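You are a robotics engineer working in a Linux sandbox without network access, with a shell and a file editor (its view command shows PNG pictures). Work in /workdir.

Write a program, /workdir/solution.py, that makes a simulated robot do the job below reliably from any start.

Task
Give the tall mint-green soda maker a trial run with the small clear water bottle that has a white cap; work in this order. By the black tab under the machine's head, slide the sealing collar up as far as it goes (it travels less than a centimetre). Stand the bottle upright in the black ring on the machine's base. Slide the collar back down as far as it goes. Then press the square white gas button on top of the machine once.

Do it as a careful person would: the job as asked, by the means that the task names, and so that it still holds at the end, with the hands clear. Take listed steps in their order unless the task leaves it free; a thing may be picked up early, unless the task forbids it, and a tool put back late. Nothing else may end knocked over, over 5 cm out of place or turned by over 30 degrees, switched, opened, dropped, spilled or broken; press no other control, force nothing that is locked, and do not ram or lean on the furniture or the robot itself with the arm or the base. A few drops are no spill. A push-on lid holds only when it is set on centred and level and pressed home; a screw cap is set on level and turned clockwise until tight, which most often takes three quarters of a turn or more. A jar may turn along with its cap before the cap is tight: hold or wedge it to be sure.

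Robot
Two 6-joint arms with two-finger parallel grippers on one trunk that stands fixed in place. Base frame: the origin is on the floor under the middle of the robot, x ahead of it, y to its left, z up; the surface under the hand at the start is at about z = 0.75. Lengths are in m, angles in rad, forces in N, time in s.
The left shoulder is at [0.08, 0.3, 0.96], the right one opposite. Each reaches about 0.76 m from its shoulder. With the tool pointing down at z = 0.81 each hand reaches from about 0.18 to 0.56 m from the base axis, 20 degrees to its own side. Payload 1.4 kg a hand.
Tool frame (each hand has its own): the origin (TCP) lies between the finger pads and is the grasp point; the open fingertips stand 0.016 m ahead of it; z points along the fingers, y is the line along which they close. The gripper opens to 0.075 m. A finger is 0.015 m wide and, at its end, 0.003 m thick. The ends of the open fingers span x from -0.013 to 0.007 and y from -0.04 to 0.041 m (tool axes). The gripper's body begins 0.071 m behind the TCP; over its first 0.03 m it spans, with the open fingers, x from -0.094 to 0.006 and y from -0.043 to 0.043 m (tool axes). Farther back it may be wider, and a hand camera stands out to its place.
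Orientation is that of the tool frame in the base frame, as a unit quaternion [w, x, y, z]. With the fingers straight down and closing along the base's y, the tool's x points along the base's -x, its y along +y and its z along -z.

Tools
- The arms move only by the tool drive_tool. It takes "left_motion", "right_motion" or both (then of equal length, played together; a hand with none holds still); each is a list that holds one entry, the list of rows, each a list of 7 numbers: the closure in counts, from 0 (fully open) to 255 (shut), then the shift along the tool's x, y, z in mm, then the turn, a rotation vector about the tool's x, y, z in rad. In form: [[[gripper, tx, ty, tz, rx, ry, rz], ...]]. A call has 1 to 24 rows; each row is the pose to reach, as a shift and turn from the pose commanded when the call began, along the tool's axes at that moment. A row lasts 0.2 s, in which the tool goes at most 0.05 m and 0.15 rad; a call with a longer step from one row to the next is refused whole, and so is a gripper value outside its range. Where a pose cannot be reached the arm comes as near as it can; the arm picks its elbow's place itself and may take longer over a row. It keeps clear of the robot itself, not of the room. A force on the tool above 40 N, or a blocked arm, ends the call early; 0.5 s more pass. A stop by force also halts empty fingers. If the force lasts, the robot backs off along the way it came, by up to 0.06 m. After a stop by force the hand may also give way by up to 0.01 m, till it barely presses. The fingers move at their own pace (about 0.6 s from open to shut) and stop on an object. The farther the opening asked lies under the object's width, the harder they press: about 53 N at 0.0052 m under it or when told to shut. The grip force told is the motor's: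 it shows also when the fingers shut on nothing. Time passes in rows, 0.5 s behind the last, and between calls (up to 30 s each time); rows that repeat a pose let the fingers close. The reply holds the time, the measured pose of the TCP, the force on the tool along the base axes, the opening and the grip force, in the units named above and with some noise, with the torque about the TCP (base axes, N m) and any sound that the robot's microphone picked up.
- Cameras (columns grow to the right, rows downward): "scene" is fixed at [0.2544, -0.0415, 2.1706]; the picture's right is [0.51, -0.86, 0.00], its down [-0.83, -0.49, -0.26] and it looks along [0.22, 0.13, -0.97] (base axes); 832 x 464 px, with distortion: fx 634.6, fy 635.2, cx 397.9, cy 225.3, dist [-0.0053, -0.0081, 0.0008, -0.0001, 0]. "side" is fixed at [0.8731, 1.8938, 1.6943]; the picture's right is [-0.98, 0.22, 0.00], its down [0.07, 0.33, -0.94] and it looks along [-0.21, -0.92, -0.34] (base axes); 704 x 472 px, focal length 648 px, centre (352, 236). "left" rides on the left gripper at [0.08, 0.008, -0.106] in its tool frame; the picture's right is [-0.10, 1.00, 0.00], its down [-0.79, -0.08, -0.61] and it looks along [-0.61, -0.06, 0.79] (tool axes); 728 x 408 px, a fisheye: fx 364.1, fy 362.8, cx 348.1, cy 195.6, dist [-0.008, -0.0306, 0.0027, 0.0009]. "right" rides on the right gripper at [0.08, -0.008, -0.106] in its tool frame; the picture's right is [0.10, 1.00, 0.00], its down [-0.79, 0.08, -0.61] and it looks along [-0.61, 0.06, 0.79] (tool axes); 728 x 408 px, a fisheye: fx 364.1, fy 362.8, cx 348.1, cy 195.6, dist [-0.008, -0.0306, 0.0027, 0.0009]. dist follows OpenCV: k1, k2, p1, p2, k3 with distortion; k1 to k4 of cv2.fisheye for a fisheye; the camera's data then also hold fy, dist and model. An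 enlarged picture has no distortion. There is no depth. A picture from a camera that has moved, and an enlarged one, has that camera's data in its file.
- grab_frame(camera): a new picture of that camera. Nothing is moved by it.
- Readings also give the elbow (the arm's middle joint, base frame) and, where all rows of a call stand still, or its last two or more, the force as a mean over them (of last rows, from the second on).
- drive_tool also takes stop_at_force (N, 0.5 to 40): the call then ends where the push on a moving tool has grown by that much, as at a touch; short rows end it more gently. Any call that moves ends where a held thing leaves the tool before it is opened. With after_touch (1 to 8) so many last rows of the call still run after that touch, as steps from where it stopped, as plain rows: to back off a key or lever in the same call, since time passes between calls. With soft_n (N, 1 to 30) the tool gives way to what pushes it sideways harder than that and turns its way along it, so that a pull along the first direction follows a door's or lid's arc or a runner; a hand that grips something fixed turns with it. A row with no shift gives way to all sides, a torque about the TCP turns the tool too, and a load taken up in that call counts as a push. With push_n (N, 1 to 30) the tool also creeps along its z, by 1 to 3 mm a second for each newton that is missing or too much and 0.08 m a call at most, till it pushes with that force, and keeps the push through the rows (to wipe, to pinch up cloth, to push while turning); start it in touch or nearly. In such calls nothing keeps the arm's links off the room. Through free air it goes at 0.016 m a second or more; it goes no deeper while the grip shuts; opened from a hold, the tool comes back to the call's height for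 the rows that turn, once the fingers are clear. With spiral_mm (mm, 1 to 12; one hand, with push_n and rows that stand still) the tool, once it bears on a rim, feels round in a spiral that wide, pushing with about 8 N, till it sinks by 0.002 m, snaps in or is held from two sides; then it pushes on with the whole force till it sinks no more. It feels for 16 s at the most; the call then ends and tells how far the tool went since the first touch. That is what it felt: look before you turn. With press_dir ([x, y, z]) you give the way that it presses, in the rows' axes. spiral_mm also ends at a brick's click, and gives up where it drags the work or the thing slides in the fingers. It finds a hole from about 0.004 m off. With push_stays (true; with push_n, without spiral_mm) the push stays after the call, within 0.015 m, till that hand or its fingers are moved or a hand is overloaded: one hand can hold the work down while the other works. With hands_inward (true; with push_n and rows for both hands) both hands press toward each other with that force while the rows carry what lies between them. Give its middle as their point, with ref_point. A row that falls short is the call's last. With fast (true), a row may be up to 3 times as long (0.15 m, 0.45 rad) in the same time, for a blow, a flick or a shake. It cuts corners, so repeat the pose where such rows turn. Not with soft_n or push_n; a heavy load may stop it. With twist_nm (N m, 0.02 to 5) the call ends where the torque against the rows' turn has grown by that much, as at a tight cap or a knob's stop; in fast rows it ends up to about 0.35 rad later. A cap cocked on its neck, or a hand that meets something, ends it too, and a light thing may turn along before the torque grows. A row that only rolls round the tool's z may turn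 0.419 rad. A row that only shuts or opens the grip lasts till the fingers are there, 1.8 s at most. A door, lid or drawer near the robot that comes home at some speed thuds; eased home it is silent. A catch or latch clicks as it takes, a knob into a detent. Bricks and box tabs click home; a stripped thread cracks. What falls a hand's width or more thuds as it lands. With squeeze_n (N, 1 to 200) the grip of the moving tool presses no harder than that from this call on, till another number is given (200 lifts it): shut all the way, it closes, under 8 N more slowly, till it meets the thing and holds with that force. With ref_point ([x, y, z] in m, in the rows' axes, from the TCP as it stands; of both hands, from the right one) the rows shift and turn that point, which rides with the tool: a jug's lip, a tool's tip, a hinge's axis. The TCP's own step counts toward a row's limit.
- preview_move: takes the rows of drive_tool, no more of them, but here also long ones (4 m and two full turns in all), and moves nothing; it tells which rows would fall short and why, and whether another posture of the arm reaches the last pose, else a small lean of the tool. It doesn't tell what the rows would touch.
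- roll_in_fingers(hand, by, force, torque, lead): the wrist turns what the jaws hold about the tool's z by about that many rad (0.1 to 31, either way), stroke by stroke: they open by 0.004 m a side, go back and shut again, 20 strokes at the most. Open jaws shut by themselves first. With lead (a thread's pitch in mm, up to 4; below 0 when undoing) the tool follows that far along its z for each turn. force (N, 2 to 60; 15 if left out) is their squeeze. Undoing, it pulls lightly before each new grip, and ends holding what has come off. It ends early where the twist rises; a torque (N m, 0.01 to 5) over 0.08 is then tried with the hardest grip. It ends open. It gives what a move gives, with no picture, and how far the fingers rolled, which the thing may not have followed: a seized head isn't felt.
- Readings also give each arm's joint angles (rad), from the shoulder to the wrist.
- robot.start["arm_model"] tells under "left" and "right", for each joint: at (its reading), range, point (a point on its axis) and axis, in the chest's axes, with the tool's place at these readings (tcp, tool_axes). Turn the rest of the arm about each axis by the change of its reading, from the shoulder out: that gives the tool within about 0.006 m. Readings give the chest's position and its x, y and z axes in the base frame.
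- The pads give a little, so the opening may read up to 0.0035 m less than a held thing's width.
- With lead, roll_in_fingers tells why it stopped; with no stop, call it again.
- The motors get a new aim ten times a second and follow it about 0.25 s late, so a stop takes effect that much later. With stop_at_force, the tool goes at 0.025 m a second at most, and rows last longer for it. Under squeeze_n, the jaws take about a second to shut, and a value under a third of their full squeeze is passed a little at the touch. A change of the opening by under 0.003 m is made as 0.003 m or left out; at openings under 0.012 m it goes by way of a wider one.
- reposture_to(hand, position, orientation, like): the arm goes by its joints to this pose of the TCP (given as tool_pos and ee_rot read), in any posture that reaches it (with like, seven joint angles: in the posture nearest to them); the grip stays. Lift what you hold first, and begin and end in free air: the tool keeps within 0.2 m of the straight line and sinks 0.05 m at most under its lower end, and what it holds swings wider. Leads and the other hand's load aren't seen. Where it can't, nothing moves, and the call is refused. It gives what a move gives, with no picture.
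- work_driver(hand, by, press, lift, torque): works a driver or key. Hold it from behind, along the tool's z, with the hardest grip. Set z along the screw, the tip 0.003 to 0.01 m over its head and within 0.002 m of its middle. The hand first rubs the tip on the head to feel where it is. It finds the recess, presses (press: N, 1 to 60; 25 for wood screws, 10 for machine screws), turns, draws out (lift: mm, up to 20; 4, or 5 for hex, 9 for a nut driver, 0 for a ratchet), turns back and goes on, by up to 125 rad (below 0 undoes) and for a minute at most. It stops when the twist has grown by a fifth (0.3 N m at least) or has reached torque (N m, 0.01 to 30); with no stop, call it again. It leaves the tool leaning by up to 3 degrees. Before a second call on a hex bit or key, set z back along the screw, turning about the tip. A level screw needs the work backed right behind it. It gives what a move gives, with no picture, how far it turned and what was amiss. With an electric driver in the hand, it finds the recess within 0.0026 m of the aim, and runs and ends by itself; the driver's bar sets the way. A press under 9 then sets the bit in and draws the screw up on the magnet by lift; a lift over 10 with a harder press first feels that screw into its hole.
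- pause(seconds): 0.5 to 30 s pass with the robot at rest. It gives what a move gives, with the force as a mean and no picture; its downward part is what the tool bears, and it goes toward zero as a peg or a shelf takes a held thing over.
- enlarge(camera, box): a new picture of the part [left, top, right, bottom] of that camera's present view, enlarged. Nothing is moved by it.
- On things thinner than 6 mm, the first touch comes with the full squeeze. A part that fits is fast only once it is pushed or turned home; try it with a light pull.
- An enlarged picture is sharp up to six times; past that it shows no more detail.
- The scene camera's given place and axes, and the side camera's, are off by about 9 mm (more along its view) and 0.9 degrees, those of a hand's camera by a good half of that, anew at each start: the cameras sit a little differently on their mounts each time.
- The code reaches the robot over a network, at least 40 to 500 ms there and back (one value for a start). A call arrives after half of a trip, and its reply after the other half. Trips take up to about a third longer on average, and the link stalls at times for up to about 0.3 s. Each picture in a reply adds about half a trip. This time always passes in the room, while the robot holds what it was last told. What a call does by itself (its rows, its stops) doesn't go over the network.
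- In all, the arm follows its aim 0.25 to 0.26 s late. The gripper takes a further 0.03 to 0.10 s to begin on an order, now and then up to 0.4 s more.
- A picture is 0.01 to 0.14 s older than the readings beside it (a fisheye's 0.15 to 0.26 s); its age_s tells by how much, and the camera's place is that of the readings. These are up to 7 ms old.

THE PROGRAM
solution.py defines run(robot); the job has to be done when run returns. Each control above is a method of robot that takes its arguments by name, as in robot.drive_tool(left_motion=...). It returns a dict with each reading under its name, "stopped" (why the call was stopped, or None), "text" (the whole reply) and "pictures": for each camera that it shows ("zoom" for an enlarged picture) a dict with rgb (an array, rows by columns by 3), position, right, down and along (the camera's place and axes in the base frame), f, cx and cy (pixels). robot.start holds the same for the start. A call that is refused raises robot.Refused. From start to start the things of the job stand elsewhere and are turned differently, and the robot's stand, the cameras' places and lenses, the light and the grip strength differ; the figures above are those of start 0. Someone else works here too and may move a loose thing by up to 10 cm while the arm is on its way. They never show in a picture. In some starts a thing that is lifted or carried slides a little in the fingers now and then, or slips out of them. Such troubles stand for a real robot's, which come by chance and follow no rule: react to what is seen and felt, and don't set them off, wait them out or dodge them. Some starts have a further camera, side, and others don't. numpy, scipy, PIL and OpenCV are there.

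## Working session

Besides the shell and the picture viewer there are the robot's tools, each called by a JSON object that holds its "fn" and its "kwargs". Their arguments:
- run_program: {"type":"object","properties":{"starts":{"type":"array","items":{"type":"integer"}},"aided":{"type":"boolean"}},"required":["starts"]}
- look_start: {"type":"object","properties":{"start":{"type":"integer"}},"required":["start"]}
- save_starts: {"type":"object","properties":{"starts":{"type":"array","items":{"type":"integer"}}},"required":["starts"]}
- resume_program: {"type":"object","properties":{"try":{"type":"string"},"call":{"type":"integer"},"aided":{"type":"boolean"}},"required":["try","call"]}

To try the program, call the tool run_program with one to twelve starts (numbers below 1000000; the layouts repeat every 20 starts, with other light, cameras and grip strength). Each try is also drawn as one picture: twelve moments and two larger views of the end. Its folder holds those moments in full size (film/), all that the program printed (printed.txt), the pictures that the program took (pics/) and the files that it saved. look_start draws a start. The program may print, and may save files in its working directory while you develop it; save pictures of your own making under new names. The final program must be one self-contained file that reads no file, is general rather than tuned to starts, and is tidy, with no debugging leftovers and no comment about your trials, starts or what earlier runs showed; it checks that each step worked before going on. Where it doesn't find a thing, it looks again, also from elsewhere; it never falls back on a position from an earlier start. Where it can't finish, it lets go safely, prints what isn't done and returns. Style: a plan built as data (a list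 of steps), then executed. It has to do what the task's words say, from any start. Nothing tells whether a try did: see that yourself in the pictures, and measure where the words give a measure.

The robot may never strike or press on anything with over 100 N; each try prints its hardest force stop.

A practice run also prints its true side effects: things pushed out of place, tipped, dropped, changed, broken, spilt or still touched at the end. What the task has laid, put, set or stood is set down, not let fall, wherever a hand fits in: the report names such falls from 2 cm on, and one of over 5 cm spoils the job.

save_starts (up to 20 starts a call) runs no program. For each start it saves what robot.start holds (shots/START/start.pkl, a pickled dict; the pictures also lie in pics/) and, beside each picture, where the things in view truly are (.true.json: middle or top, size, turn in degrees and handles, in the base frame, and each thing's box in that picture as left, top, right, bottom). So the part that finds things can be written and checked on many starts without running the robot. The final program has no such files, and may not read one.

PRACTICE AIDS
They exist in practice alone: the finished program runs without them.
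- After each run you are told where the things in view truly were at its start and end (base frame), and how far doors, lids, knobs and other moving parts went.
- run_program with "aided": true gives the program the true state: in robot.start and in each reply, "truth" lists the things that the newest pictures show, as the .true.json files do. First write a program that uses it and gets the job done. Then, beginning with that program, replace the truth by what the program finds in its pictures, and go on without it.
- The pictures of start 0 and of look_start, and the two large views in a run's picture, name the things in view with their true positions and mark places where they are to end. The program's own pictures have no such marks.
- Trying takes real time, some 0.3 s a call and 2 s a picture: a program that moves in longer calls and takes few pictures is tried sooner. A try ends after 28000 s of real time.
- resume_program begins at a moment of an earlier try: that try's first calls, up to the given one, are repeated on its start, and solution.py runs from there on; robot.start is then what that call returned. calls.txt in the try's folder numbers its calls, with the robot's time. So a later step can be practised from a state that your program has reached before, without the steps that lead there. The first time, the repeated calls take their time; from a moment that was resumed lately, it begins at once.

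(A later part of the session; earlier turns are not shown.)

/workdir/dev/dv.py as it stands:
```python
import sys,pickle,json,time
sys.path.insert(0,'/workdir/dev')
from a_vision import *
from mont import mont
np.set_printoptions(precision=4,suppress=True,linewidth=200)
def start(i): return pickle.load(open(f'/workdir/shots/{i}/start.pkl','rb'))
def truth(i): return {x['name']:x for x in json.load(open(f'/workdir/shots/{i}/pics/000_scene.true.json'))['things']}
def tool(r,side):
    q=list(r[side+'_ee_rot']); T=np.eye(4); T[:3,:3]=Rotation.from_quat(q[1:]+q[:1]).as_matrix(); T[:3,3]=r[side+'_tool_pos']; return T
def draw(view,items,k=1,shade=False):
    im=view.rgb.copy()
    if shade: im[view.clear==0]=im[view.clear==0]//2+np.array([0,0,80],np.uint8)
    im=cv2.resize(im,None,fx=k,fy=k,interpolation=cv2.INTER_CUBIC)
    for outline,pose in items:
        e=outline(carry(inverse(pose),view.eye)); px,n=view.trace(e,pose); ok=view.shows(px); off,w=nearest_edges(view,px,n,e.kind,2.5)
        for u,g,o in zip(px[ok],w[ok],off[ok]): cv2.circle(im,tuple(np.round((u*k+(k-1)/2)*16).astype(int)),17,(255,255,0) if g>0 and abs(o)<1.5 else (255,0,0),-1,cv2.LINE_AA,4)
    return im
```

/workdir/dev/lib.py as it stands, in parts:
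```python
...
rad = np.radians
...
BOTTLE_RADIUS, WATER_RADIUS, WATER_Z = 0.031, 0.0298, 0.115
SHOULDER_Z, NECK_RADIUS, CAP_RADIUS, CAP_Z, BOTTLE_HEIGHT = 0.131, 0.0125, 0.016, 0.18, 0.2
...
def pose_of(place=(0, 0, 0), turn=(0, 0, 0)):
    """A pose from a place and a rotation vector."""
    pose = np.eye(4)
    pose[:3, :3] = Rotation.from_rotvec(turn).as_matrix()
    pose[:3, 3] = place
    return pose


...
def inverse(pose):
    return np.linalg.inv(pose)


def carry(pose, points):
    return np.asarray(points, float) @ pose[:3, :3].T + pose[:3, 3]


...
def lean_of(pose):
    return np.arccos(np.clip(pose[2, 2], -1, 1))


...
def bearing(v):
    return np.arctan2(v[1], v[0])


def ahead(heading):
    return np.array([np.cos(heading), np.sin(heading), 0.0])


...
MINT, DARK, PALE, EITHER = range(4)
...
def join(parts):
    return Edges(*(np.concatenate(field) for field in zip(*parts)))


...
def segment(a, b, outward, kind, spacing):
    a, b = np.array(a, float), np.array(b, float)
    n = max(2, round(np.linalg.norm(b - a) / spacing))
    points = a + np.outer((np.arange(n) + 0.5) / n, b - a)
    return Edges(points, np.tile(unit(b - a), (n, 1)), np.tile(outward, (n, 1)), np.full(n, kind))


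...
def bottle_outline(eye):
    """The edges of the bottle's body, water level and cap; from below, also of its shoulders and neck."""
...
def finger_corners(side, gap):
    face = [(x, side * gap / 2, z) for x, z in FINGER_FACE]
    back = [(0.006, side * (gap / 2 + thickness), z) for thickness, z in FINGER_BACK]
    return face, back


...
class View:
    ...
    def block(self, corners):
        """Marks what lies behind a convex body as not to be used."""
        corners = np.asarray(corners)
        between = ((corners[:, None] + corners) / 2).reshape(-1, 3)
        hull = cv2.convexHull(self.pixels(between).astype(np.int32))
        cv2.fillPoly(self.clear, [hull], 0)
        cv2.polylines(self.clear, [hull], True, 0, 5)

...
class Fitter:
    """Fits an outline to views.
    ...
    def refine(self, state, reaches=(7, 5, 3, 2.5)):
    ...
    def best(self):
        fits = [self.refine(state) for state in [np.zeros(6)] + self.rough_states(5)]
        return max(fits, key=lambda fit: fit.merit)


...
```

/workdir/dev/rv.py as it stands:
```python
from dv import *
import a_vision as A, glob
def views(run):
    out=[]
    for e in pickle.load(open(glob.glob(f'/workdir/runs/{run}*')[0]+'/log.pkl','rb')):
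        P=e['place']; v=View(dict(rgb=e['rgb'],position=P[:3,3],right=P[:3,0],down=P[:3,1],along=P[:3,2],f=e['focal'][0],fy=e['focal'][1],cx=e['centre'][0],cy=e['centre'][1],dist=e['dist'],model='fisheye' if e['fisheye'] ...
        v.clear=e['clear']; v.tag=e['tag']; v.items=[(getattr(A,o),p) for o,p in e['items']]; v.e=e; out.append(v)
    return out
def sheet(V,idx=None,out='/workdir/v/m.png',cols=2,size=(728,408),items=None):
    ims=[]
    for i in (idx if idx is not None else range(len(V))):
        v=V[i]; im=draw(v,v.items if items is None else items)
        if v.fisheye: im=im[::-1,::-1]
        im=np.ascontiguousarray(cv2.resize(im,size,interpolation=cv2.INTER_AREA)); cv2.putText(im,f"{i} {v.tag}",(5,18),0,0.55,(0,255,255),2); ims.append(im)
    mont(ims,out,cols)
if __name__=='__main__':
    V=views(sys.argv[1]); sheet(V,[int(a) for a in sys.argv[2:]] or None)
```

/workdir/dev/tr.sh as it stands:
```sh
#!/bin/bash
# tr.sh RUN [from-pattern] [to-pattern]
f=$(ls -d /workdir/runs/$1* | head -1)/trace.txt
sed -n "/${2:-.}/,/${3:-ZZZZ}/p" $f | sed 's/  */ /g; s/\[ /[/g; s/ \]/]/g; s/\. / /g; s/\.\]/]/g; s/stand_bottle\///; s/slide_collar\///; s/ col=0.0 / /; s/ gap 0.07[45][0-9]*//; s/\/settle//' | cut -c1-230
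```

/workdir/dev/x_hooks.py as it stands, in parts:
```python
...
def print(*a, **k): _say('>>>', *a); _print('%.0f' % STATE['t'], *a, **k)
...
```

```bash
cd /workdir/dev && cat > tb.sh <<'E'
#!/bin/bash
# tb.sh RUN from to : very compact trace
./tr.sh "$@" | grep -v 'machine share 0.[6-9]' | grep -v '^ correct' | sed 's/ drag \[[^]]*\]//; s/ F \[[^]]*\]//; s/watch_bottle\///; s/take_bottle\///; s/bring_to\///; s/ mid \[[^]]*\]//' | cut -c1-170
E
chmod +x tb.sh; ./tb.sh 014_start5 "found bottle" "Done: stand" | grep -v " l turn_watch\| l leave\|leave grip" | head -120
```

```text
 found bottle [-70.6 -290.5 -14] above 0.63 B=[-73 -288 -14]/0
#99 98 r take_bottle travel [-173.5 -283.8 111.8] miss [-1.3 -2.1 0.8] 0.4 B=[-73 -288 -14]/0
 above 9 share 0.62 hits 71 [-0.3 0.2 0]
 view 10 r sight_bottle bottle share 0.61 hits 56 foot [-72.5 -291.1 -18.8] lean 1.0 B=[-73 -288 -14]/0
#103 101 r take_bottle nudge [-133.3 -283.5 80.1] miss [-0.2 1.2 -0.9] 0.3 B=[-73 -288 -14]/0
 above 11 share 0.62 hits 71 [-0.3 0.2 0]
 view 12 r sight_bottle bottle share 0.54 hits 56 foot [-70.9 -293.7 -14.3] lean 0.2 B=[-73 -288 -14]/0
#107 104 r take_bottle nudge [-105.7 -291 79.4] miss [-0.8 -0.1 -1.6] 0.5 B=[-73 -288 -14]/0
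#109 106 r take_bottle nudge [-62.9 -294.9 83.9] miss [0.2 -0.4 2.9] 0.4 B=[-73 -288 -14]/0
#111 108 r take_bottle grip [-62.7 -294.7 84] gap 0.0584 B=[-73 -288 -14]/0
#113 110 r lift push [-62.3 -294.1 86.4] load 5.0 rise 2.4 gap 0.0584 B=[-73 -288 -14]/0
#115 112 r lift nudge [-62.4 -294.5 114.7] miss [0.4 0.2 -0.2] 0.3 gap 0.0584 B=[-74 -288 14]/0
#119 120 r stand_bottle travel [-82.2 -98.9 122.2] miss [0.2 -2.6 7.2] 1.0 gap 0.0584 B=[-87 -103 21]/1
#121 121 r bring_to nudge [-83.1 -96.3 112.3] miss [-0.7 0 -2.7] 0.4 gap 0.0584 B=[-88 -101 11]/2
 view 13 l watch_bottle bottle share 0.73 hits 34 foot [-89.2 -109.3 10.1] lean 1.4 B=[-88 -101 11]/2
#124 124 r bring_to nudge [-82.1 -91.7 120.1] miss [0.2 0.6 0.5] 0.3 gap 0.0584 B=[-87 -96 18]/1
 view 14 l watch_bottle bottle share 0.78 hits 37 foot [-86.2 -105.5 15.5] lean 0.3 B=[-87 -96 18]/1
#130 130 r bring_to nudge [5.9 13.5 128.9] miss [1.7 0.2 7.2] 1.5 gap 0.0584 B=[2 8 27]/2
#132 132 r bring_to nudge [3.6 13.2 121.4] miss [-0.6 -0.1 -0.2] 0.7 gap 0.0584 B=[0 8 19]/1
 view 16 l watch_bottle bottle share 0.65 hits 38 foot [0.8 5.5 17.6] lean 1.7 B=[0 8 19]/1
#135 134 r bring_to nudge [-0.8 4.9 113] miss [-1.6 -0.4 -8] 0.3 gap 0.0584 B=[-7 3 9]/2
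#137 135 r bring_to nudge [0.7 5 124.7] miss [-0.1 -0.4 3.8] 0.5 gap 0.0584 B=[-6 3 21]/2
#139 137 r bring_to nudge [1.2 5.4 123.8] miss [0.4 -0 2.9] 0.3 gap 0.0584 B=[-5 3 22]/2
 view 17 l watch_bottle bottle share 0.59 hits 37 foot [1 -2.6 16.6] lean 0.8 B=[-5 3 22]/2
#142 139 r lower nudge [1.7 8.8 109.6] miss [0.5 -0.4 -2.5] 0.2 gap 0.0584 B=[-2 4 7]/1
#144 141 r lower push [-0.9 5.2 99.4] load -1.5 rise -10.3 gap 0.0584 B=[-5 2 1]/2
 view 18 l watch_bottle bottle share 0.57 hits 38 foot [-4.2 -5.8 -14.9] lean 1.5 B=[-5 2 1]/2
>>> Trouble: the bottle has slid down in the fingers.
#147 144 r withdraw/put_bottle_aside/lift push [-0.5 5.5 102.7] load 5.0 rise 3.3 gap 0.0584 B=[-5 2 1]/2
#149 146 r put_bottle_aside/lift nudge [-4.9 2.1 125.9] miss [-1.5 -1.3 -5.6] 0.4 gap 0.0584 B=[-10 -2 23]/1
#151 147 r put_bottle_aside/lift nudge [-5.9 1.3 124.7] miss [-2.6 -2.2 -6.8] 1.1 gap 0.0584 B=[-11 -3 21]/2
#153 148 r put_bottle_aside/lift nudge [-2.6 3.9 133.3] miss [0.7 0.4 1.7] 0.6 gap 0.0584 B=[-8 0 29]/1
#155 152 r withdraw/put_bottle_aside travel [-86 -92.2 126.6] miss [-0.1 1.9 -4.9] 0.6 gap 0.0584 B=[-93 -95 25]/2
#157 154 r put_bottle_aside/lower nudge [-88.6 -95.9 103.8] miss [-2.7 -1.7 -1.7] 0.3 gap 0.0584 B=[-95 -98 3]/1
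#159 155 r put_bottle_aside/lower nudge [-86.7 -96.2 104.1] miss [-0.8 -2 -1.4] 0.5 gap 0.0584 B=[-93 -99 3]/1
#161 158 r withdraw/put_bottle_aside/lower push [-94.7 -101.4 86.4] load -1.5 rise -18.1 gap 0.0584 B=[-100 -104 -13]/4
#163 159 r withdraw/let_go/leave push [-95 -101.3 86.4] load 0.0 rise 0.0 gap 0.0584 B=[-100 -104 -13]/4
#167 163 r withdraw/let_go/leave nudge [-133.2 -163.2 83.4] miss [-3.2 -1.3 -2.9] 0.9 B=[-106 -107 -14]/0
#169 165 r withdraw/let_go/leave nudge [-157.4 -205.4 113.9] miss [-2.2 -0.3 -2.4] 0.4 B=[-106 -107 -14]/0
#171 168 r withdraw/let_go/leave travel [-218.3 -430.3 274.8] miss [-1.7 2.3 -1.2] 0.5 B=[-106 -107 -14]/0
#173 171 l withdraw/leave travel [-219.2 168.1 272.7] miss [0.6 0.7 -3.3] 0.5 B=[-106 -107 -14]/0
 view 19 scene machine share 0.19 hits 48 
#176 174 r find_bottle/look_round travel [-218.6 -431.4 275.2] miss [-1.7 0.4 -0.8] 0.3 B=[-106 -107 -14]/0
 view 20 r find_bottle/look_round machine share 0.56 hits 66 
 found bottle [-106.5 -106.4 -14] above 0.84 B=[-106 -107 -14]/0
#184 183 r take_bottle travel [-197.4 -157.3 110.2] miss [-1.4 -2 -0.8] 0.1 B=[-106 -107 -14]/0
 above 23 share 0.77 hits 88 [-0.3 -0.1 -0.1]
 view 24 r sight_bottle bottle share 0.62 hits 58 foot [-108.6 -113.7 -16.7] lean 0.9 B=[-106 -107 -14]/0
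#188 186 r take_bottle nudge [-163 -141.2 83.4] miss [-0.4 0.9 2.4] 0.6 B=[-106 -107 -14]/0
 above 25 share 0.77 hits 88 [-0.3 -0.1 -0.1]
 view 26 r sight_bottle bottle share 0.56 hits 58 foot [-107.8 -115.1 -14.5] lean 0.6 B=[-106 -107 -14]/0
#192 188 r take_bottle nudge [-137.2 -130.2 82.1] miss [-0.1 1.1 1.1] 0.4 B=[-106 -107 -14]/0
#194 190 r take_bottle nudge [-100.8 -111.7 81.1] miss [-0.6 -0.6 0.1] 0.1 B=[-106 -107 -14]/0
#196 193 r take_bottle grip [-100.7 -111.3 81.4] gap 0.0592 B=[-106 -107 -14]/0
#198 195 r lift push [-100.8 -110.6 83.9] load 5.0 rise 2.5 gap 0.0592 B=[-106 -108 -14]/0
#200 197 r lift nudge [-101.9 -112.4 108.9] miss [-1.2 -1.1 -3.5] 0.5 gap 0.0592 B=[-109 -109 10]/1
#202 201 r stand_bottle travel [-85.4 -96.6 118.1] miss [-2.4 0.3 5.7] 0.9 gap 0.0592 B=[-91 -94 21]/1
#204 202 r bring_to nudge [-83.8 -96.7 111.6] miss [-0.7 0.2 -0.8] 0.2 gap 0.0592 B=[-89 -94 15]/2
 view 27 l watch_bottle bottle share 0.74 hits 34 foot [-90 -106.4 10.9] lean 0.9 B=[-89 -94 15]/2
#207 204 r bring_to nudge [-79.8 -94.4 119.9] miss [1.7 0.7 2] 0.6 gap 0.0592 B=[-86 -92 22]/2
 view 28 l watch_bottle bottle share 0.74 hits 35 foot [-84.8 -104 17.5] lean 0.1 B=[-86 -92 22]/2
#213 211 r bring_to nudge [5.8 9.7 125.4] miss [0.6 0.2 6] 0.9 gap 0.0592 B=[3 8 27]/2
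#215 212 r bring_to nudge [6 9.4 119.1] miss [0.8 -0.1 -0.4] 0.2 gap 0.0592 B=[2 10 21]/2
 view 30 l watch_bottle bottle share 0.69 hits 42 foot [3.9 9 19.7] lean 0.6 B=[2 10 21]/2
#218 214 r bring_to nudge [-2.9 -1.4 104.6] miss [-4.3 -0.9 -11.8] 1.2 gap 0.0592 B=[-8 0 5]/2
#220 216 r bring_to nudge [0.3 -2 115.6] miss [-1.1 -1.6 -0.8] 0.3 gap 0.0592 B=[-5 -1 16]/2
 view 31 l watch_bottle bottle share 0.66 hits 42 foot [-2.4 -1.4 14.4] lean 0.5 B=[-5 -1 16]/2
#223 218 r lower nudge [3.7 -0.2 109.6] miss [0.2 0 3.4] 0.4 gap 0.0592 B=[-1 1 12]/2
#225 219 r lower nudge [3.6 -0.5 104.9] miss [0.1 -0.3 -1.3] 0.2 gap 0.0592 B=[-1 1 7]/2
#227 222 r lower push [-0.1 -2.2 95.5] load -1.5 rise -9.6 gap 0.0592 B=[-4 -1 1]/2
 view 32 l watch_bottle bottle share 0.63 hits 42 foot [-5.1 -4.2 -0.7] lean 2.9 B=[-4 -1 1]/2
#230 225 r lift push [-0 -1.3 99.2] load 5.0 rise 3.8 gap 0.0592 B=[-4 -1 1]/2
#232 226 r lift nudge [-5.5 -7.2 106.5] miss [-2.2 -1.3 -6.8] 0.7 gap 0.0592 B=[-10 -6 7]/2
#234 228 r lift nudge [-4.9 -7 112.6] miss [-1.5 -1.1 -0.6] 0.4 gap 0.0592 B=[-10 -6 13]/2
#236 229 r bring_to nudge [3.7 -0.3 122.9] miss [1.9 1.4 9.6] 1.5 gap 0.0592 B=[-1 1 25]/3
#238 231 r bring_to nudge [-0.1 -1.7 109.5] miss [-1.9 -0 -3.8] 0.7 gap 0.0592 B=[-3 -3 12]/2
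#240 232 r bring_to nudge [2 -2.2 112.3] miss [0.2 -0.5 -0.9] 0.2 gap 0.0592 B=[-2 -2 14]/2
 view 33 l watch_bottle bottle share 0.64 hits 42 foot [1 -1.4 12.9] lean 0.8 B=[-2 -2 14]/2
#243 234 r lower nudge [1.9 -0.8 103.3] miss [0.2 -1.1 -1.1] 0.2 gap 0.0592 B=[-1 -2 5]/2
#245 236 r lower push [-0.6 -3.5 95.6] load -1.5 rise -7.9 gap 0.0592 B=[-3 -3 1]/1
 view 34 l watch_bottle bottle share 0.65 hits 44 foot [-3.4 -4 -0.2] lean 0.7 B=[-3 -3 1]/1
#248 239 r lift push [0.4 -3.3 98.8] load 5.0 rise 3.3 gap 0.0592 B=[-3 -3 -0]/1
#250 240 r lift nudge [-3.4 -6 103.1] miss [-1.7 -2.1 -9.7] 0.9 gap 0.0592 B=[-7 -6 4]/2
#252 242 r lift nudge [-3.6 -5.2 110.7] miss [-1.9 -1.3 -2.1] 0.6 gap 0.0592 B=[-7 -6 11]/2
#254 244 r bring_to nudge [2.7 -0 118.4] miss [1 -0.1 5.6] 0.6 gap 0.0592 B=[0 -1 21]/1
#256 245 r bring_to nudge [1.1 -0.1 108.4] miss [-0.6 -0.2 -4.4] 0.6 gap 0.0592 B=[-1 -1 11]/1
#258 246 r bring_to nudge [0.1 -1.1 106.9] miss [-1.6 -1.2 -5.9] 0.6 gap 0.0592 B=[-3 -2 8]/1
#260 248 r bring_to nudge [-0.1 -1 109.8] miss [-1.8 -1.1 -3] 0.3 gap 0.0592 B=[-3 -2 10]/1
#262 249 r bring_to nudge [1.7 0.3 113.3] miss [-0 0.2 0.6] 0.2 gap 0.0592 B=[-1 -1 14]/1
 view 35 l watch_bottle bottle share 0.59 hits 40 foot [-1.1 -2.3 13.1] lean 2.1 B=[-1 -1 14]/1
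#265 251 r lower nudge [0.6 -1.6 106.4] miss [-0.2 -1 1.1] 0.2 gap 0.0592 B=[-4 0 9]/3
#267 253 r lower push [-3.2 -3.6 95.7] load -1.5 rise -10.9 gap 0.0592 B=[-7 -3 1]/2
 view 36 l watch_bottle bottle share 0.57 hits 40 foot [-6.6 -2.7 -0.4] lean 1.1 B=[-7 -3 1]/2
#270 255 r let_go/leave push [-4 -2.9 96.1] load 0.0 rise 0.4 gap 0.0592 B=[-7 -3 1]/2
#274 259 r let_go/leave nudge [-39.6 -65.4 92.4] miss [-1.4 -1.2 -3.2] 0.5 B=[-8 0 -0]/0
#276 262 r let_go/leave nudge [-63.9 -107.6 125.4] miss [-0.8 -0.1 -0.2] 0.1 B=[-8 0 -0]/0
#278 265 r let_go/leave travel [-218.2 -430.8 272.4] miss [-1.3 1 -3.6] 0.6 B=[-8 0 -0]/0
 view 37 l stands_in_ring/watch_bottle bottle share 0.56 hits 64 foot [-7.5 -0.4 -0.8] lean 0.6 B=[-8 0 -0]/0
>>> Trouble: the bottle doesn't stand in the middle of the ring.
#281 268 l withdraw/leave travel [-219.2 168.5 271.9] miss [-0.1 0.3 -4.1] 0.6 B=[-8 0 -0]/0
 view 38 scene machine share 0.21 hits 51 
#284 272 r find_bottle/look_round travel [-220 -432.2 274.4] miss [-2.7 0.3 -1.6] 0.2 B=[-8 0 -0]/0
 found bottle [-7.7 0.2 0] above 0.85 B=[-8 0 -0]/0
 view 42 l stands_in_ring/watch_bottle bottle share 0.57 hits 65 foot [-7.7 0.3 -0.9] lean 0.2 B=[-8 0 -0]/0
#293 281 r take_bottle travel [-29.5 -102 141] miss [-0.9 -2.5 2.9] 0.6 B=[-8 0 -0]/0
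 above 43 share 0.78 hits 89 [0.3 -0.2 -0.1]
 view 44 r sight_bottle bottle share 0.50 hits 42 foot [-11 0.3 1.1] lean 0.1 B=[-8 0 -0]/0
#297 284 r take_bottle nudge [-25.1 -60.9 107.5] miss [-1.2 -0.4 -0.6] 0.5 B=[-8 0 -0]/0
 above 45 share 0.79 hits 90 [0.3 -0.2 -0.1]
 view 46 r sight_bottle bottle share 0.59 hits 56 foot [-10.8 -3.4 -2.1] lean 0.6 B=[-8 0 -0]/0
#301 286 r take_bottle nudge [-16.8 -36.1 108] miss [1.1 0.1 -0.2] 0.1 B=[-8 0 -0]/0
#303 288 r take_bottle nudge [-9.3 4.7 108.6] miss [0 -0.2 0.5] 0.4 B=[-8 0 -0]/0
#305 292 r take_bottle grip [-9 5.2 108.9] gap 0.0584 B=[-8 0 -0]/0
#307 294 r lift push [-7.8 5 111.8] load 5.0 rise 2.9 gap 0.0584 B=[-8 0 -0]/0
#309 295 r lift nudge [-9.2 4.4 122.4] miss [-0.2 -0.8 -4.4] 0.3 gap 0.0584 B=[-9 -1 9]/1
#311 296 r lift nudge [-9.2 4.5 124.3] miss [-0.2 -0.7 -2.5] 0.4 gap 0.0584 B=[-9 -1 11]/1
#313 299 r bring_to nudge [3.9 6.6 126.1] miss [-0.5 -0.5 -0.6] 0.4 gap 0.0584 B=[2 1 12]/1
 view 47 l watch_bottle bottle share 0.61 hits 41 foot [0.8 7.9 15.1] lean 1.1 B=[2 1 12]/1
#316 301 r bring_to nudge [3.3 2.1 129.5] miss [-0.2 1.3 1.5] 0.7 gap 0.0584 B=[-1 -1 16]/1
 view 48 l watch_bottle bottle share 0.60 hits 40 foot [-0.1 -4.1 14.7] lean 1.1 B=[-1 -1 16]/1
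```

```bash
cd /workdir/dev && sed -i 's/im=draw(v,v.items if items is None else items)/im=draw(v,v.items if items is None else items,shade=bool(os.environ.get("SHADE")))/; s/^import a_vision as A, glob/import a_vision as A, glob, os/' rv.py && SHADE=1 python3 rv.py 014_start5 13 18 37 11 && ./tb.sh 014_start10 "found bottle" "Done: stand" | grep "view\|>>>\|lower push\|above" | head -40
```

```text
 found bottle [146 -166.4 -14] above 0.72 B=[144 -167 -14]/0
 above 9 share 0.72 hits 78 [0.1 -0.3 0]
 view 10 r sight_bottle bottle share 0.62 hits 61 foot [147.7 -167.7 -16] lean 0.8 B=[144 -167 -14]/0
 above 11 share 0.71 hits 77 [0 -0.2 0]
 view 12 r sight_bottle bottle share 0.49 hits 52 foot [147.8 -166.1 -14] lean 0.4 B=[144 -167 -14]/0
 view 13 l watch_bottle bottle share 0.75 hits 34 foot [-88.1 -110.5 15.5] lean 1.0 B=[-89 -106 15]/1
 view 15 l watch_bottle bottle share 0.64 hits 33 foot [3.7 -2.2 14.8] lean 0.2 B=[0 3 18]/0
 view 16 l watch_bottle bottle share 0.64 hits 35 foot [-0.7 -4 11.7] lean 0.5 B=[-5 5 17]/1
 view 17 l watch_bottle bottle share 0.44 hits 37 foot [-3.5 19 0.2] lean 0.5 B=[-5 8 22]/1
>>> Trouble: the bottle has slid down in the fingers.
#163 192 r withdraw/put_bottle_aside/lower push [-94.8 -111.8 85.5] load -1.5 rise -33.7 gap 0.0575 M=[0.598 0.129 0.764] B=[-101 -118 -12]/7
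 view 18 scene machine share 0.55 hits 125 
 view 18 scene machine share 0.27 hits 68 
 view 19 r find_bottle/look_round machine share 0.48 hits 66 
 found bottle [-111.6 -123.8 -14] above 0.65 M=[0.598 0.129 0.764] B=[-112 -124 -14]/0
 above 22 share 0.65 hits 70 [-0 0.2 -0]
 view 23 r sight_bottle bottle share 0.62 hits 62 foot [-116.4 -105.3 -13.9] lean 0.8 M=[0.598 0.129 0.764] B=[-112 -124 -14]/0
 above 24 share 0.66 hits 71 [-0 0.2 -0]
 view 25 r sight_bottle bottle share 0.58 hits 60 foot [-114.3 -108.7 -14.5] lean 0.3 M=[0.598 0.129 0.764] B=[-112 -124 -14]/0
 view 26 l watch_bottle bottle share 0.53 hits 25 foot [-85.8 -113.8 19.4] lean 1.0 M=[0.598 0.129 0.764] B=[-85 -119 14]/1
 view 28 l watch_bottle bottle share 0.56 hits 31 foot [1.2 -6.4 11] lean 0.5 M=[0.598 0.129 0.764] B=[4 -11 7]/1
 view 29 l watch_bottle bottle share 0.58 hits 32 foot [1.8 -5.4 9] lean 0.2 M=[0.598 0.129 0.764] B=[1 -5 9]/1
 view 30 l watch_bottle bottle share 0.61 hits 32 foot [-2.8 2.4 19.1] lean 0.3 M=[0.598 0.129 0.764] B=[-1 -1 16]/1
#233 271 r lower push [-2.4 20.4 95.5] load -1.5 rise -7.5 gap 0.0587 M=[0.598 0.129 0.764] B=[-2 -2 -0]/1
 view 31 l watch_bottle bottle share 0.69 hits 37 foot [-2.2 -3.9 -0.8] lean 0.8 M=[0.598 0.129 0.764] B=[-2 -2 -0]/1
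 view 32 l stands_in_ring/watch_bottle bottle share 0.61 hits 70 foot [-2.5 -3.3 -1.2] lean 0.4 M=[0.598 0.129 0.764] B=[-4 -2 -0]/0
>>> Done: stand the bottle in the ring
```

View /workdir/v/m.png

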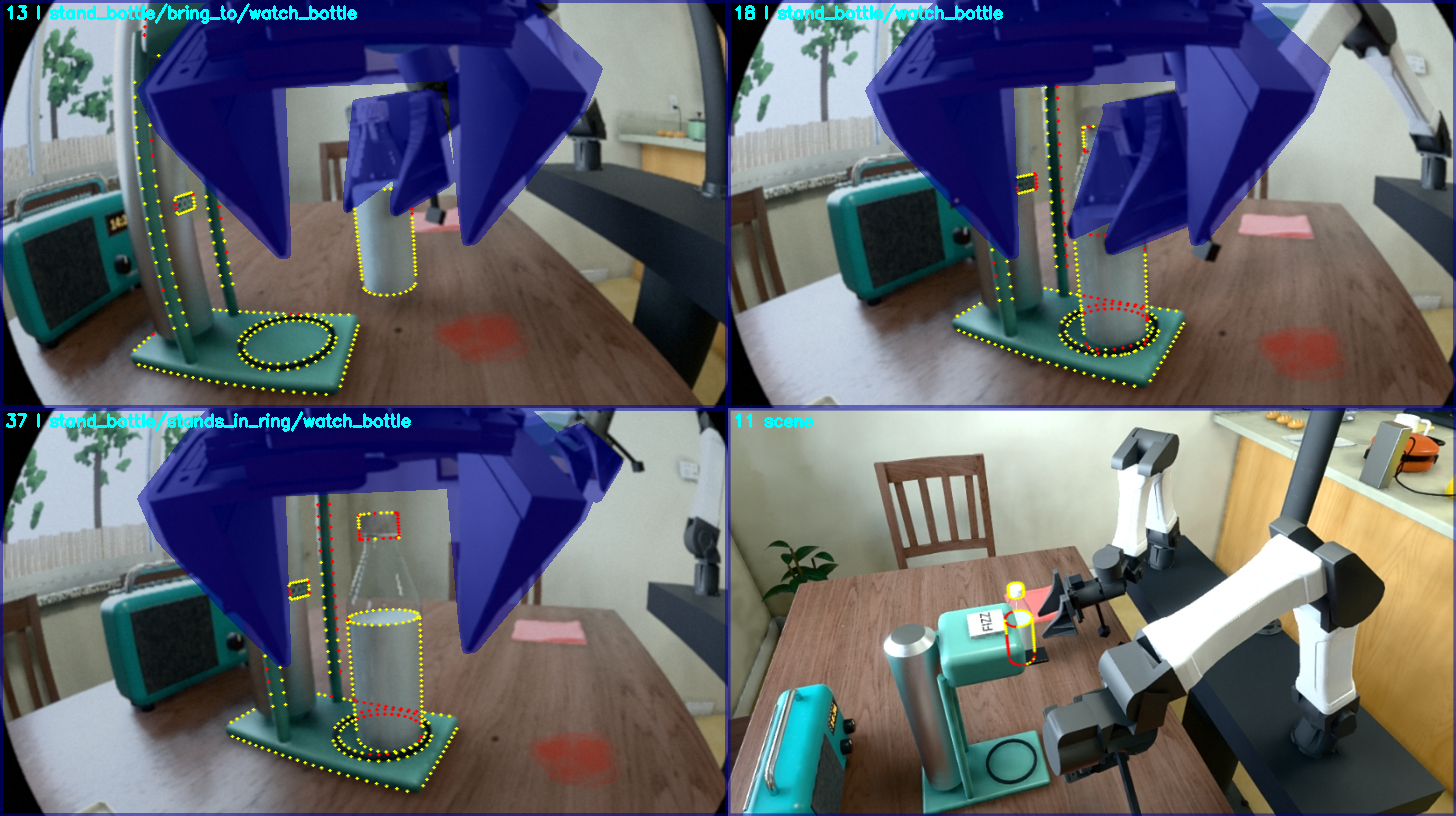

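```bash
cd /workdir/dev && cat > obs3_t.py <<'E'
from rv import *
def fingers(view,pose,gap,sides):
    for side in sides:
        face,back=finger_corners(side,gap)
        root=[(x,side*(gap/2+y),-0.07) for x in (0.006,-0.09) for y in (0,0.025)]
        view.block(carry(pose,face+back+root))
    view.block(carry(pose,[(x,y,-0.066) for x in (0.004,-0.094) for y in (-0.05,0.05)]))
ALL=[]
for run in sys.argv[1:]:
    V=views(run)
    for i,v in enumerate(V):
        F=[f for f in v.e['fits'] if f['outline']=='bottle_outline']
        if not F or not v.tag.startswith('l') or 'stands_in' in v.tag: continue
        T=v.e['truth']; M=v.e['machine']; c=np.array(T['soda maker stand']['top']); b=T['spring water bottle']
        true=(np.array(b['centre'])-c-Z*.1)*1000; g=F[0]['guess']; R=v.e['hands'][1]
        err=lambda p:(carry(inverse(M),carry(p,Z*.1)-Z*.1))*1000-true
        out=[];E=[]
        for sides in ((),(1,)):
            v.clear=np.zeros_like(v.clear); v.clear[3:-3,3:-3]=1
            fingers(v,v.e['tool'],.075,(1,-1))
            if sides: fingers(v,R,.058,sides)
            for sp in ((.008,.008,.011),(.005,.005,.007)):
                f=Fitter([v],bottle_outline,g,carry(g,Z*.095),rad([.2,2,.01]),sp,bearing(R[:3,2])).best(); E.append(err(f.pose))
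                out.append('%s %.0f %.2f'%(err(f.pose).round(),np.degrees(lean_of(f.pose)),f.share))
        ALL.append(E); print(run[4:],i,'g' if abs(true[0])>40 else 'r',b['tilt'],err(g).round(),'|',' | '.join(out))
A=np.array(ALL); print('rms',np.sqrt((A**2).mean(0)).round(1).tolist())
E
python3 obs3_t.py 014_start5 014_start10 014_start8 014_start13 | sed 's/  */ /g; s/\[ /[/g; s/ \]/]/g; s/\. / /g; s/\.\]/]/g; s/-0/0/g' | awk 'NR%2==1 || /rms/'; python3 - <<'E'
import sys; sys.path.insert(0,'/workdir/dev')
from rv import *
V=views('014_start10'); W=views('014_start5'); sheet([V[19],V[17],W[20],V[6]])
E
```

```text
start5 13 g 2 [1 -2 3] | [1 -3 0] 3 0.64 | [1 -3 0] 3 0.64 | [1 -5 -1] 2 0.71 | [1 -5 0] 2 0.70
start5 16 r 1 [-1 -8 -2] | [2 1 -1] 1 0.59 | [2 0 -1] 1 0.58 | [2 0 -1] 1 0.66 | [2 0 -1] 1 0.65
start5 18 r 2 [3 -6 -8] | [0 -1 -1] 1 0.54 | [0 -1 -1] 1 0.54 | [0 0 -1] 2 0.60 | [1 -1 -2] 2 0.59
start5 28 g 2 [1 -11 -3] | [1 -4 -1] 1 0.62 | [1 -6 -1] 1 0.62 | [0 -8 -2] 0 0.68 | [0 -9 -2] 0 0.67
start5 31 r 2 [4 -1 0] | [1 0 -1] 1 0.59 | [1 0 -1] 1 0.59 | [1 0 -1] 1 0.65 | [2 0 -1] 1 0.65
start5 33 r 2 [2 1 2] | [2 0 -1] 1 0.56 | [2 0 -1] 1 0.56 | [2 0 -1] 1 0.62 | [2 0 -1] 1 0.62
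start5 35 r 1 [1 1 4] | [1 1 -1] 1 0.50 | [1 1 -1] 1 0.51 | [0 0 -1] 0 0.56 | [2 2 -1] 2 0.55
start5 47 r 1 [-3 -2 4] | [1 1 -1] 1 0.51 | [1 1 -1] 1 0.51 | [2 1 -1] 1 0.55 | [2 1 -1] 0 0.54
start5 49 r 0 [-1 1 -2] | [2 -1 0] 1 0.46 | [2 -1 0] 1 0.46 | [3 3 0] 0 0.54 | [3 3 0] 0 0.55
start5 51 r 0 [-1 2 -1] | [1 -1 -1] 0 0.52 | [1 -1 -1] 0 0.52 | [4 3 -1] 0 0.52 | [3 4 -1] 0 0.52
start5 62 r 0 [-2 -3 0] | [2 1 -1] 1 0.58 | [2 1 -1] 1 0.57 | [2 1 -1] 1 0.66 | [2 1 -1] 1 0.66
start5 64 r 1 [0 -1 -5] | [1 -1 0] 1 0.55 | [1 -1 0] 1 0.56 | [2 -1 -1] 1 0.61 | [2 -1 -1] 1 0.61
start5 66 r 1 [1 0 -1] | [2 -1 -1] 1 0.49 | [2 -1 -1] 1 0.49 | [1 8 2] 1 0.55 | [2 -1 -1] 1 0.51
start5 68 r 1 [1 1 -1] | [2 0 -1] 0 0.53 | [2 0 -1] 0 0.53 | [2 0 -1] 0 0.57 | [2 0 -1] 0 0.57
start5 70 r 1 [2 -1 2] | [2 -1 0] 0 0.55 | [2 -1 0] 0 0.55 | [2 -1 0] 1 0.59 | [2 -1 0] 1 0.59
start10 13 g 1 [2 2 3] | [1 -2 0] 0 0.69 | [1 -1 0] 0 0.68 | [1 -4 -1] 1 0.72 | [1 -2 0] 1 0.71
start10 16 r 1 [4 -5 -1] | [2 -3 -1] 0 0.54 | [3 -3 -1] 0 0.54 | [3 -3 -1] 0 0.59 | [3 -4 -1] 0 0.60
start10 26 g 1 [-2 15 2] | [0 1 0] 1 0.66 | [0 6 0] 1 0.61 | [1 1 0] 1 0.64 | [-1 13 8] 1 0.54
start10 29 r 1 [-2 5 6] | [1 -1 0] 0 0.57 | [1 0 0] 0 0.55 | [1 -1 -1] 0 0.62 | [1 0 0] 0 0.60
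start10 31 r 1 [0 1 -1] | [1 -1 -1] 1 0.58 | [1 -1 -1] 1 0.59 | [1 -1 -1] 1 0.69 | [1 -1 -1] 1 0.69
start8 15 r 2 [-1 1 4] | [3 2 0] 0 0.47 | [3 2 0] 0 0.47 | [1 5 2] 0 0.59 | [2 5 2] 0 0.59
start8 17 r 1 [-1 1 -5] | [2 0 -16] 2 0.52 | [1 0 -16] 2 0.52 | [3 0 0] 2 0.68 | [2 0 0] 2 0.68
start8 19 r 2 [2 0 -3] | [2 -1 -1] 2 0.65 | [2 -1 -1] 2 0.65 | [4 3 0] 1 0.59 | [4 3 0] 1 0.59
start8 21 r 1 [3 -1 -4] | [2 -1 0] 0 0.58 | [2 -1 0] 0 0.58 | [2 0 0] 0 0.67 | [2 0 0] 0 0.67
start13 23 r 1 [-2 -2 4] | [1 1 0] 0 0.61 | [1 1 0] 0 0.61 | [1 0 0] 0 0.65 | [1 1 0] 0 0.65
start13 25 r 2 [2 3 -4] | [0 -1 -1] 1 0.58 | [0 0 -1] 1 0.58 | [0 -1 -1] 1 0.65 | [0 0 -1] 1 0.65
start13 27 r 1 [1 8 6] | [1 0 0] 0 0.59 | [1 0 0] 0 0.59 | [1 0 0] 0 0.65 | [1 1 0] 0 0.64
start13 29 r 1 [1 -1 -4] | [1 -1 0] 1 0.62 | [1 -1 0] 1 0.62 | [1 -1 0] 1 0.68 | [1 -1 0] 1 0.68
rms [[1.4, 1.8, 2.2], [1.4, 2.0, 2.2], [1.8, 2.9, 1.0], [1.8, 3.1, 1.5]]
```

View /workdir/v/m.png

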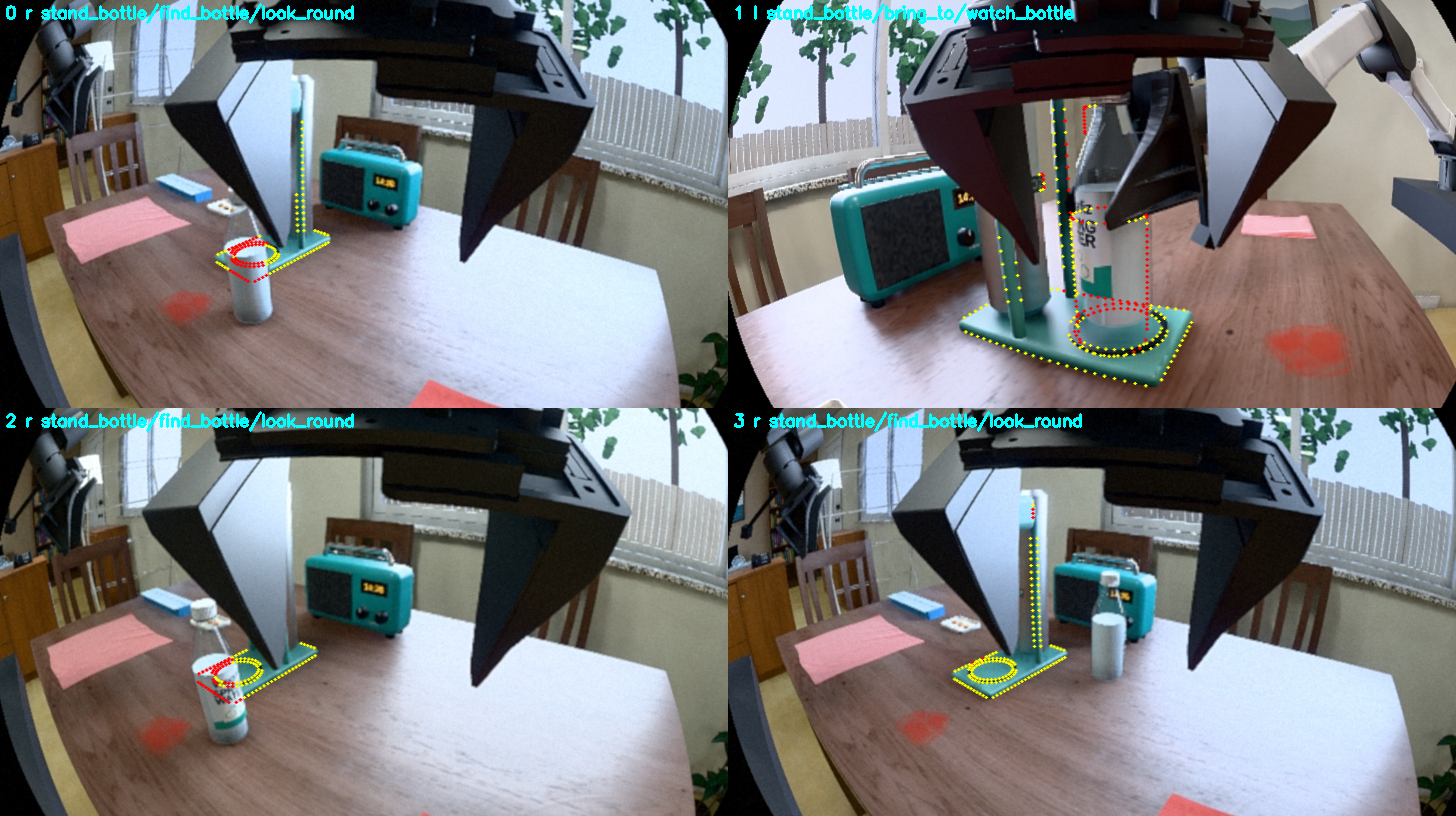

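```bash
cd /workdir/dev && cat > obs4_t.py <<'E'
from rv import *
from multiprocessing import Pool
def fingers(view,pose,gap,sides,body=True):
    for side in sides:
        face,back=finger_corners(side,gap)
        root=[(x,side*(gap/2+y),-0.07) for x in (0.006,-0.09) for y in (0,0.025)]
        view.block(carry(pose,face+back+root))
    if body: view.block(carry(pose,[(x,y,-0.066) for x in (0.004,-0.094) for y in (-0.05,0.05)]))
def shoulders(eye):
    e=bottle_outline(eye)
    return join([e]+[segment(out*BOTTLE_RADIUS+Z*SHOULDER_Z,out*NECK_RADIUS+Z*(CAP_Z-.003),out,EITHER,.005) for out in (ahead(bearing(eye)+1.5),ahead(bearing(eye)-1.5))])
D=[]
for run in '014_start5 014_start10 014_start8 014_start13'.split():
    for i,v in enumerate(views(run)):
        F=[f for f in v.e['fits'] if f['outline']=='bottle_outline']
        if not F or not v.tag.startswith('l') or 'stands_in' in v.tag: continue
        T=v.e['truth']; c=np.array(T['soda maker stand']['top']); b=T['spring water bottle']
        D.append((run,i,v,v.e['machine']@pose_of(np.array(b['centre'])-c-Z*.1)))
def one(k):
    run,i,v,g=D[k]; R=v.e['hands'][1]; out=[]
    for sides in ((),(1,)):
        v.clear=np.zeros_like(v.clear); v.clear[3:-3,3:-3]=1
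        fingers(v,v.e['tool'],.075,(1,-1))
        if sides: fingers(v,R,.058,sides)
        for ol in (bottle_outline,shoulders):
            F=Fitter([v],ol,g,carry(g,Z*.095),rad([.2,2,.01]),(.008,.008,.012),bearing(R[:3,2]))
            fits=[F.refine(np.array([0,0,0,0,0,dz/.012])) for dz in np.arange(-.024,.025,.006)]
            E=np.array([carry(f.pose,Z*.1)-carry(g,Z*.1) for f in fits])*1000; H=np.array([f.hits for f in fits]); good=np.abs(E[:,2])<4
            b=np.argmax(H*good); out.append([*E[b],H[b],(H*~good).max()/H[b],E[np.argmax(H*~good),2]])
    return out
A=np.array(Pool(2).map(one,range(len(D))))
for k,n in enumerate(('plain','shoulders','near mask','near mask+sh')):
    a=A[:,k]; print(n,'mean',a[:,:3].mean(0).round(1),'sd',a[:,:3].std(0).round(1),'hits %.0f'%a[:,3].mean(),'alias ratio',np.percentile(a[:,4],[50,90,100]).round(2),'worst at',a[np.argsort(-a[:,4])[:5],5].round())
E
python3 obs4_t.py
```

```text
plain mean [ 1.1 -1.  -0.6] sd [0.8 1.4 0.4] hits 64 alias ratio [0.76 0.98 1.05] worst at [-15. -22. -22. -19.   5.]
shoulders mean [ 1.2 -1.1 -0.7] sd [0.7 1.6 0.4] hits 75 alias ratio [0.72 0.91 0.97] worst at [-22. -22. -20.   4. -17.]
near mask mean [ 1.3 -1.  -0.7] sd [1.  2.4 0.8] hits 50 alias ratio [0.8  0.91 1.03] worst at [-21. -22.   4.   5.   9.]
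near mask+sh mean [ 1.3 -1.4 -0.9] sd [0.8 2.  0.4] hits 56 alias ratio [0.78 0.92 0.98] worst at [-21.   5. -16. -22. -20.]
```

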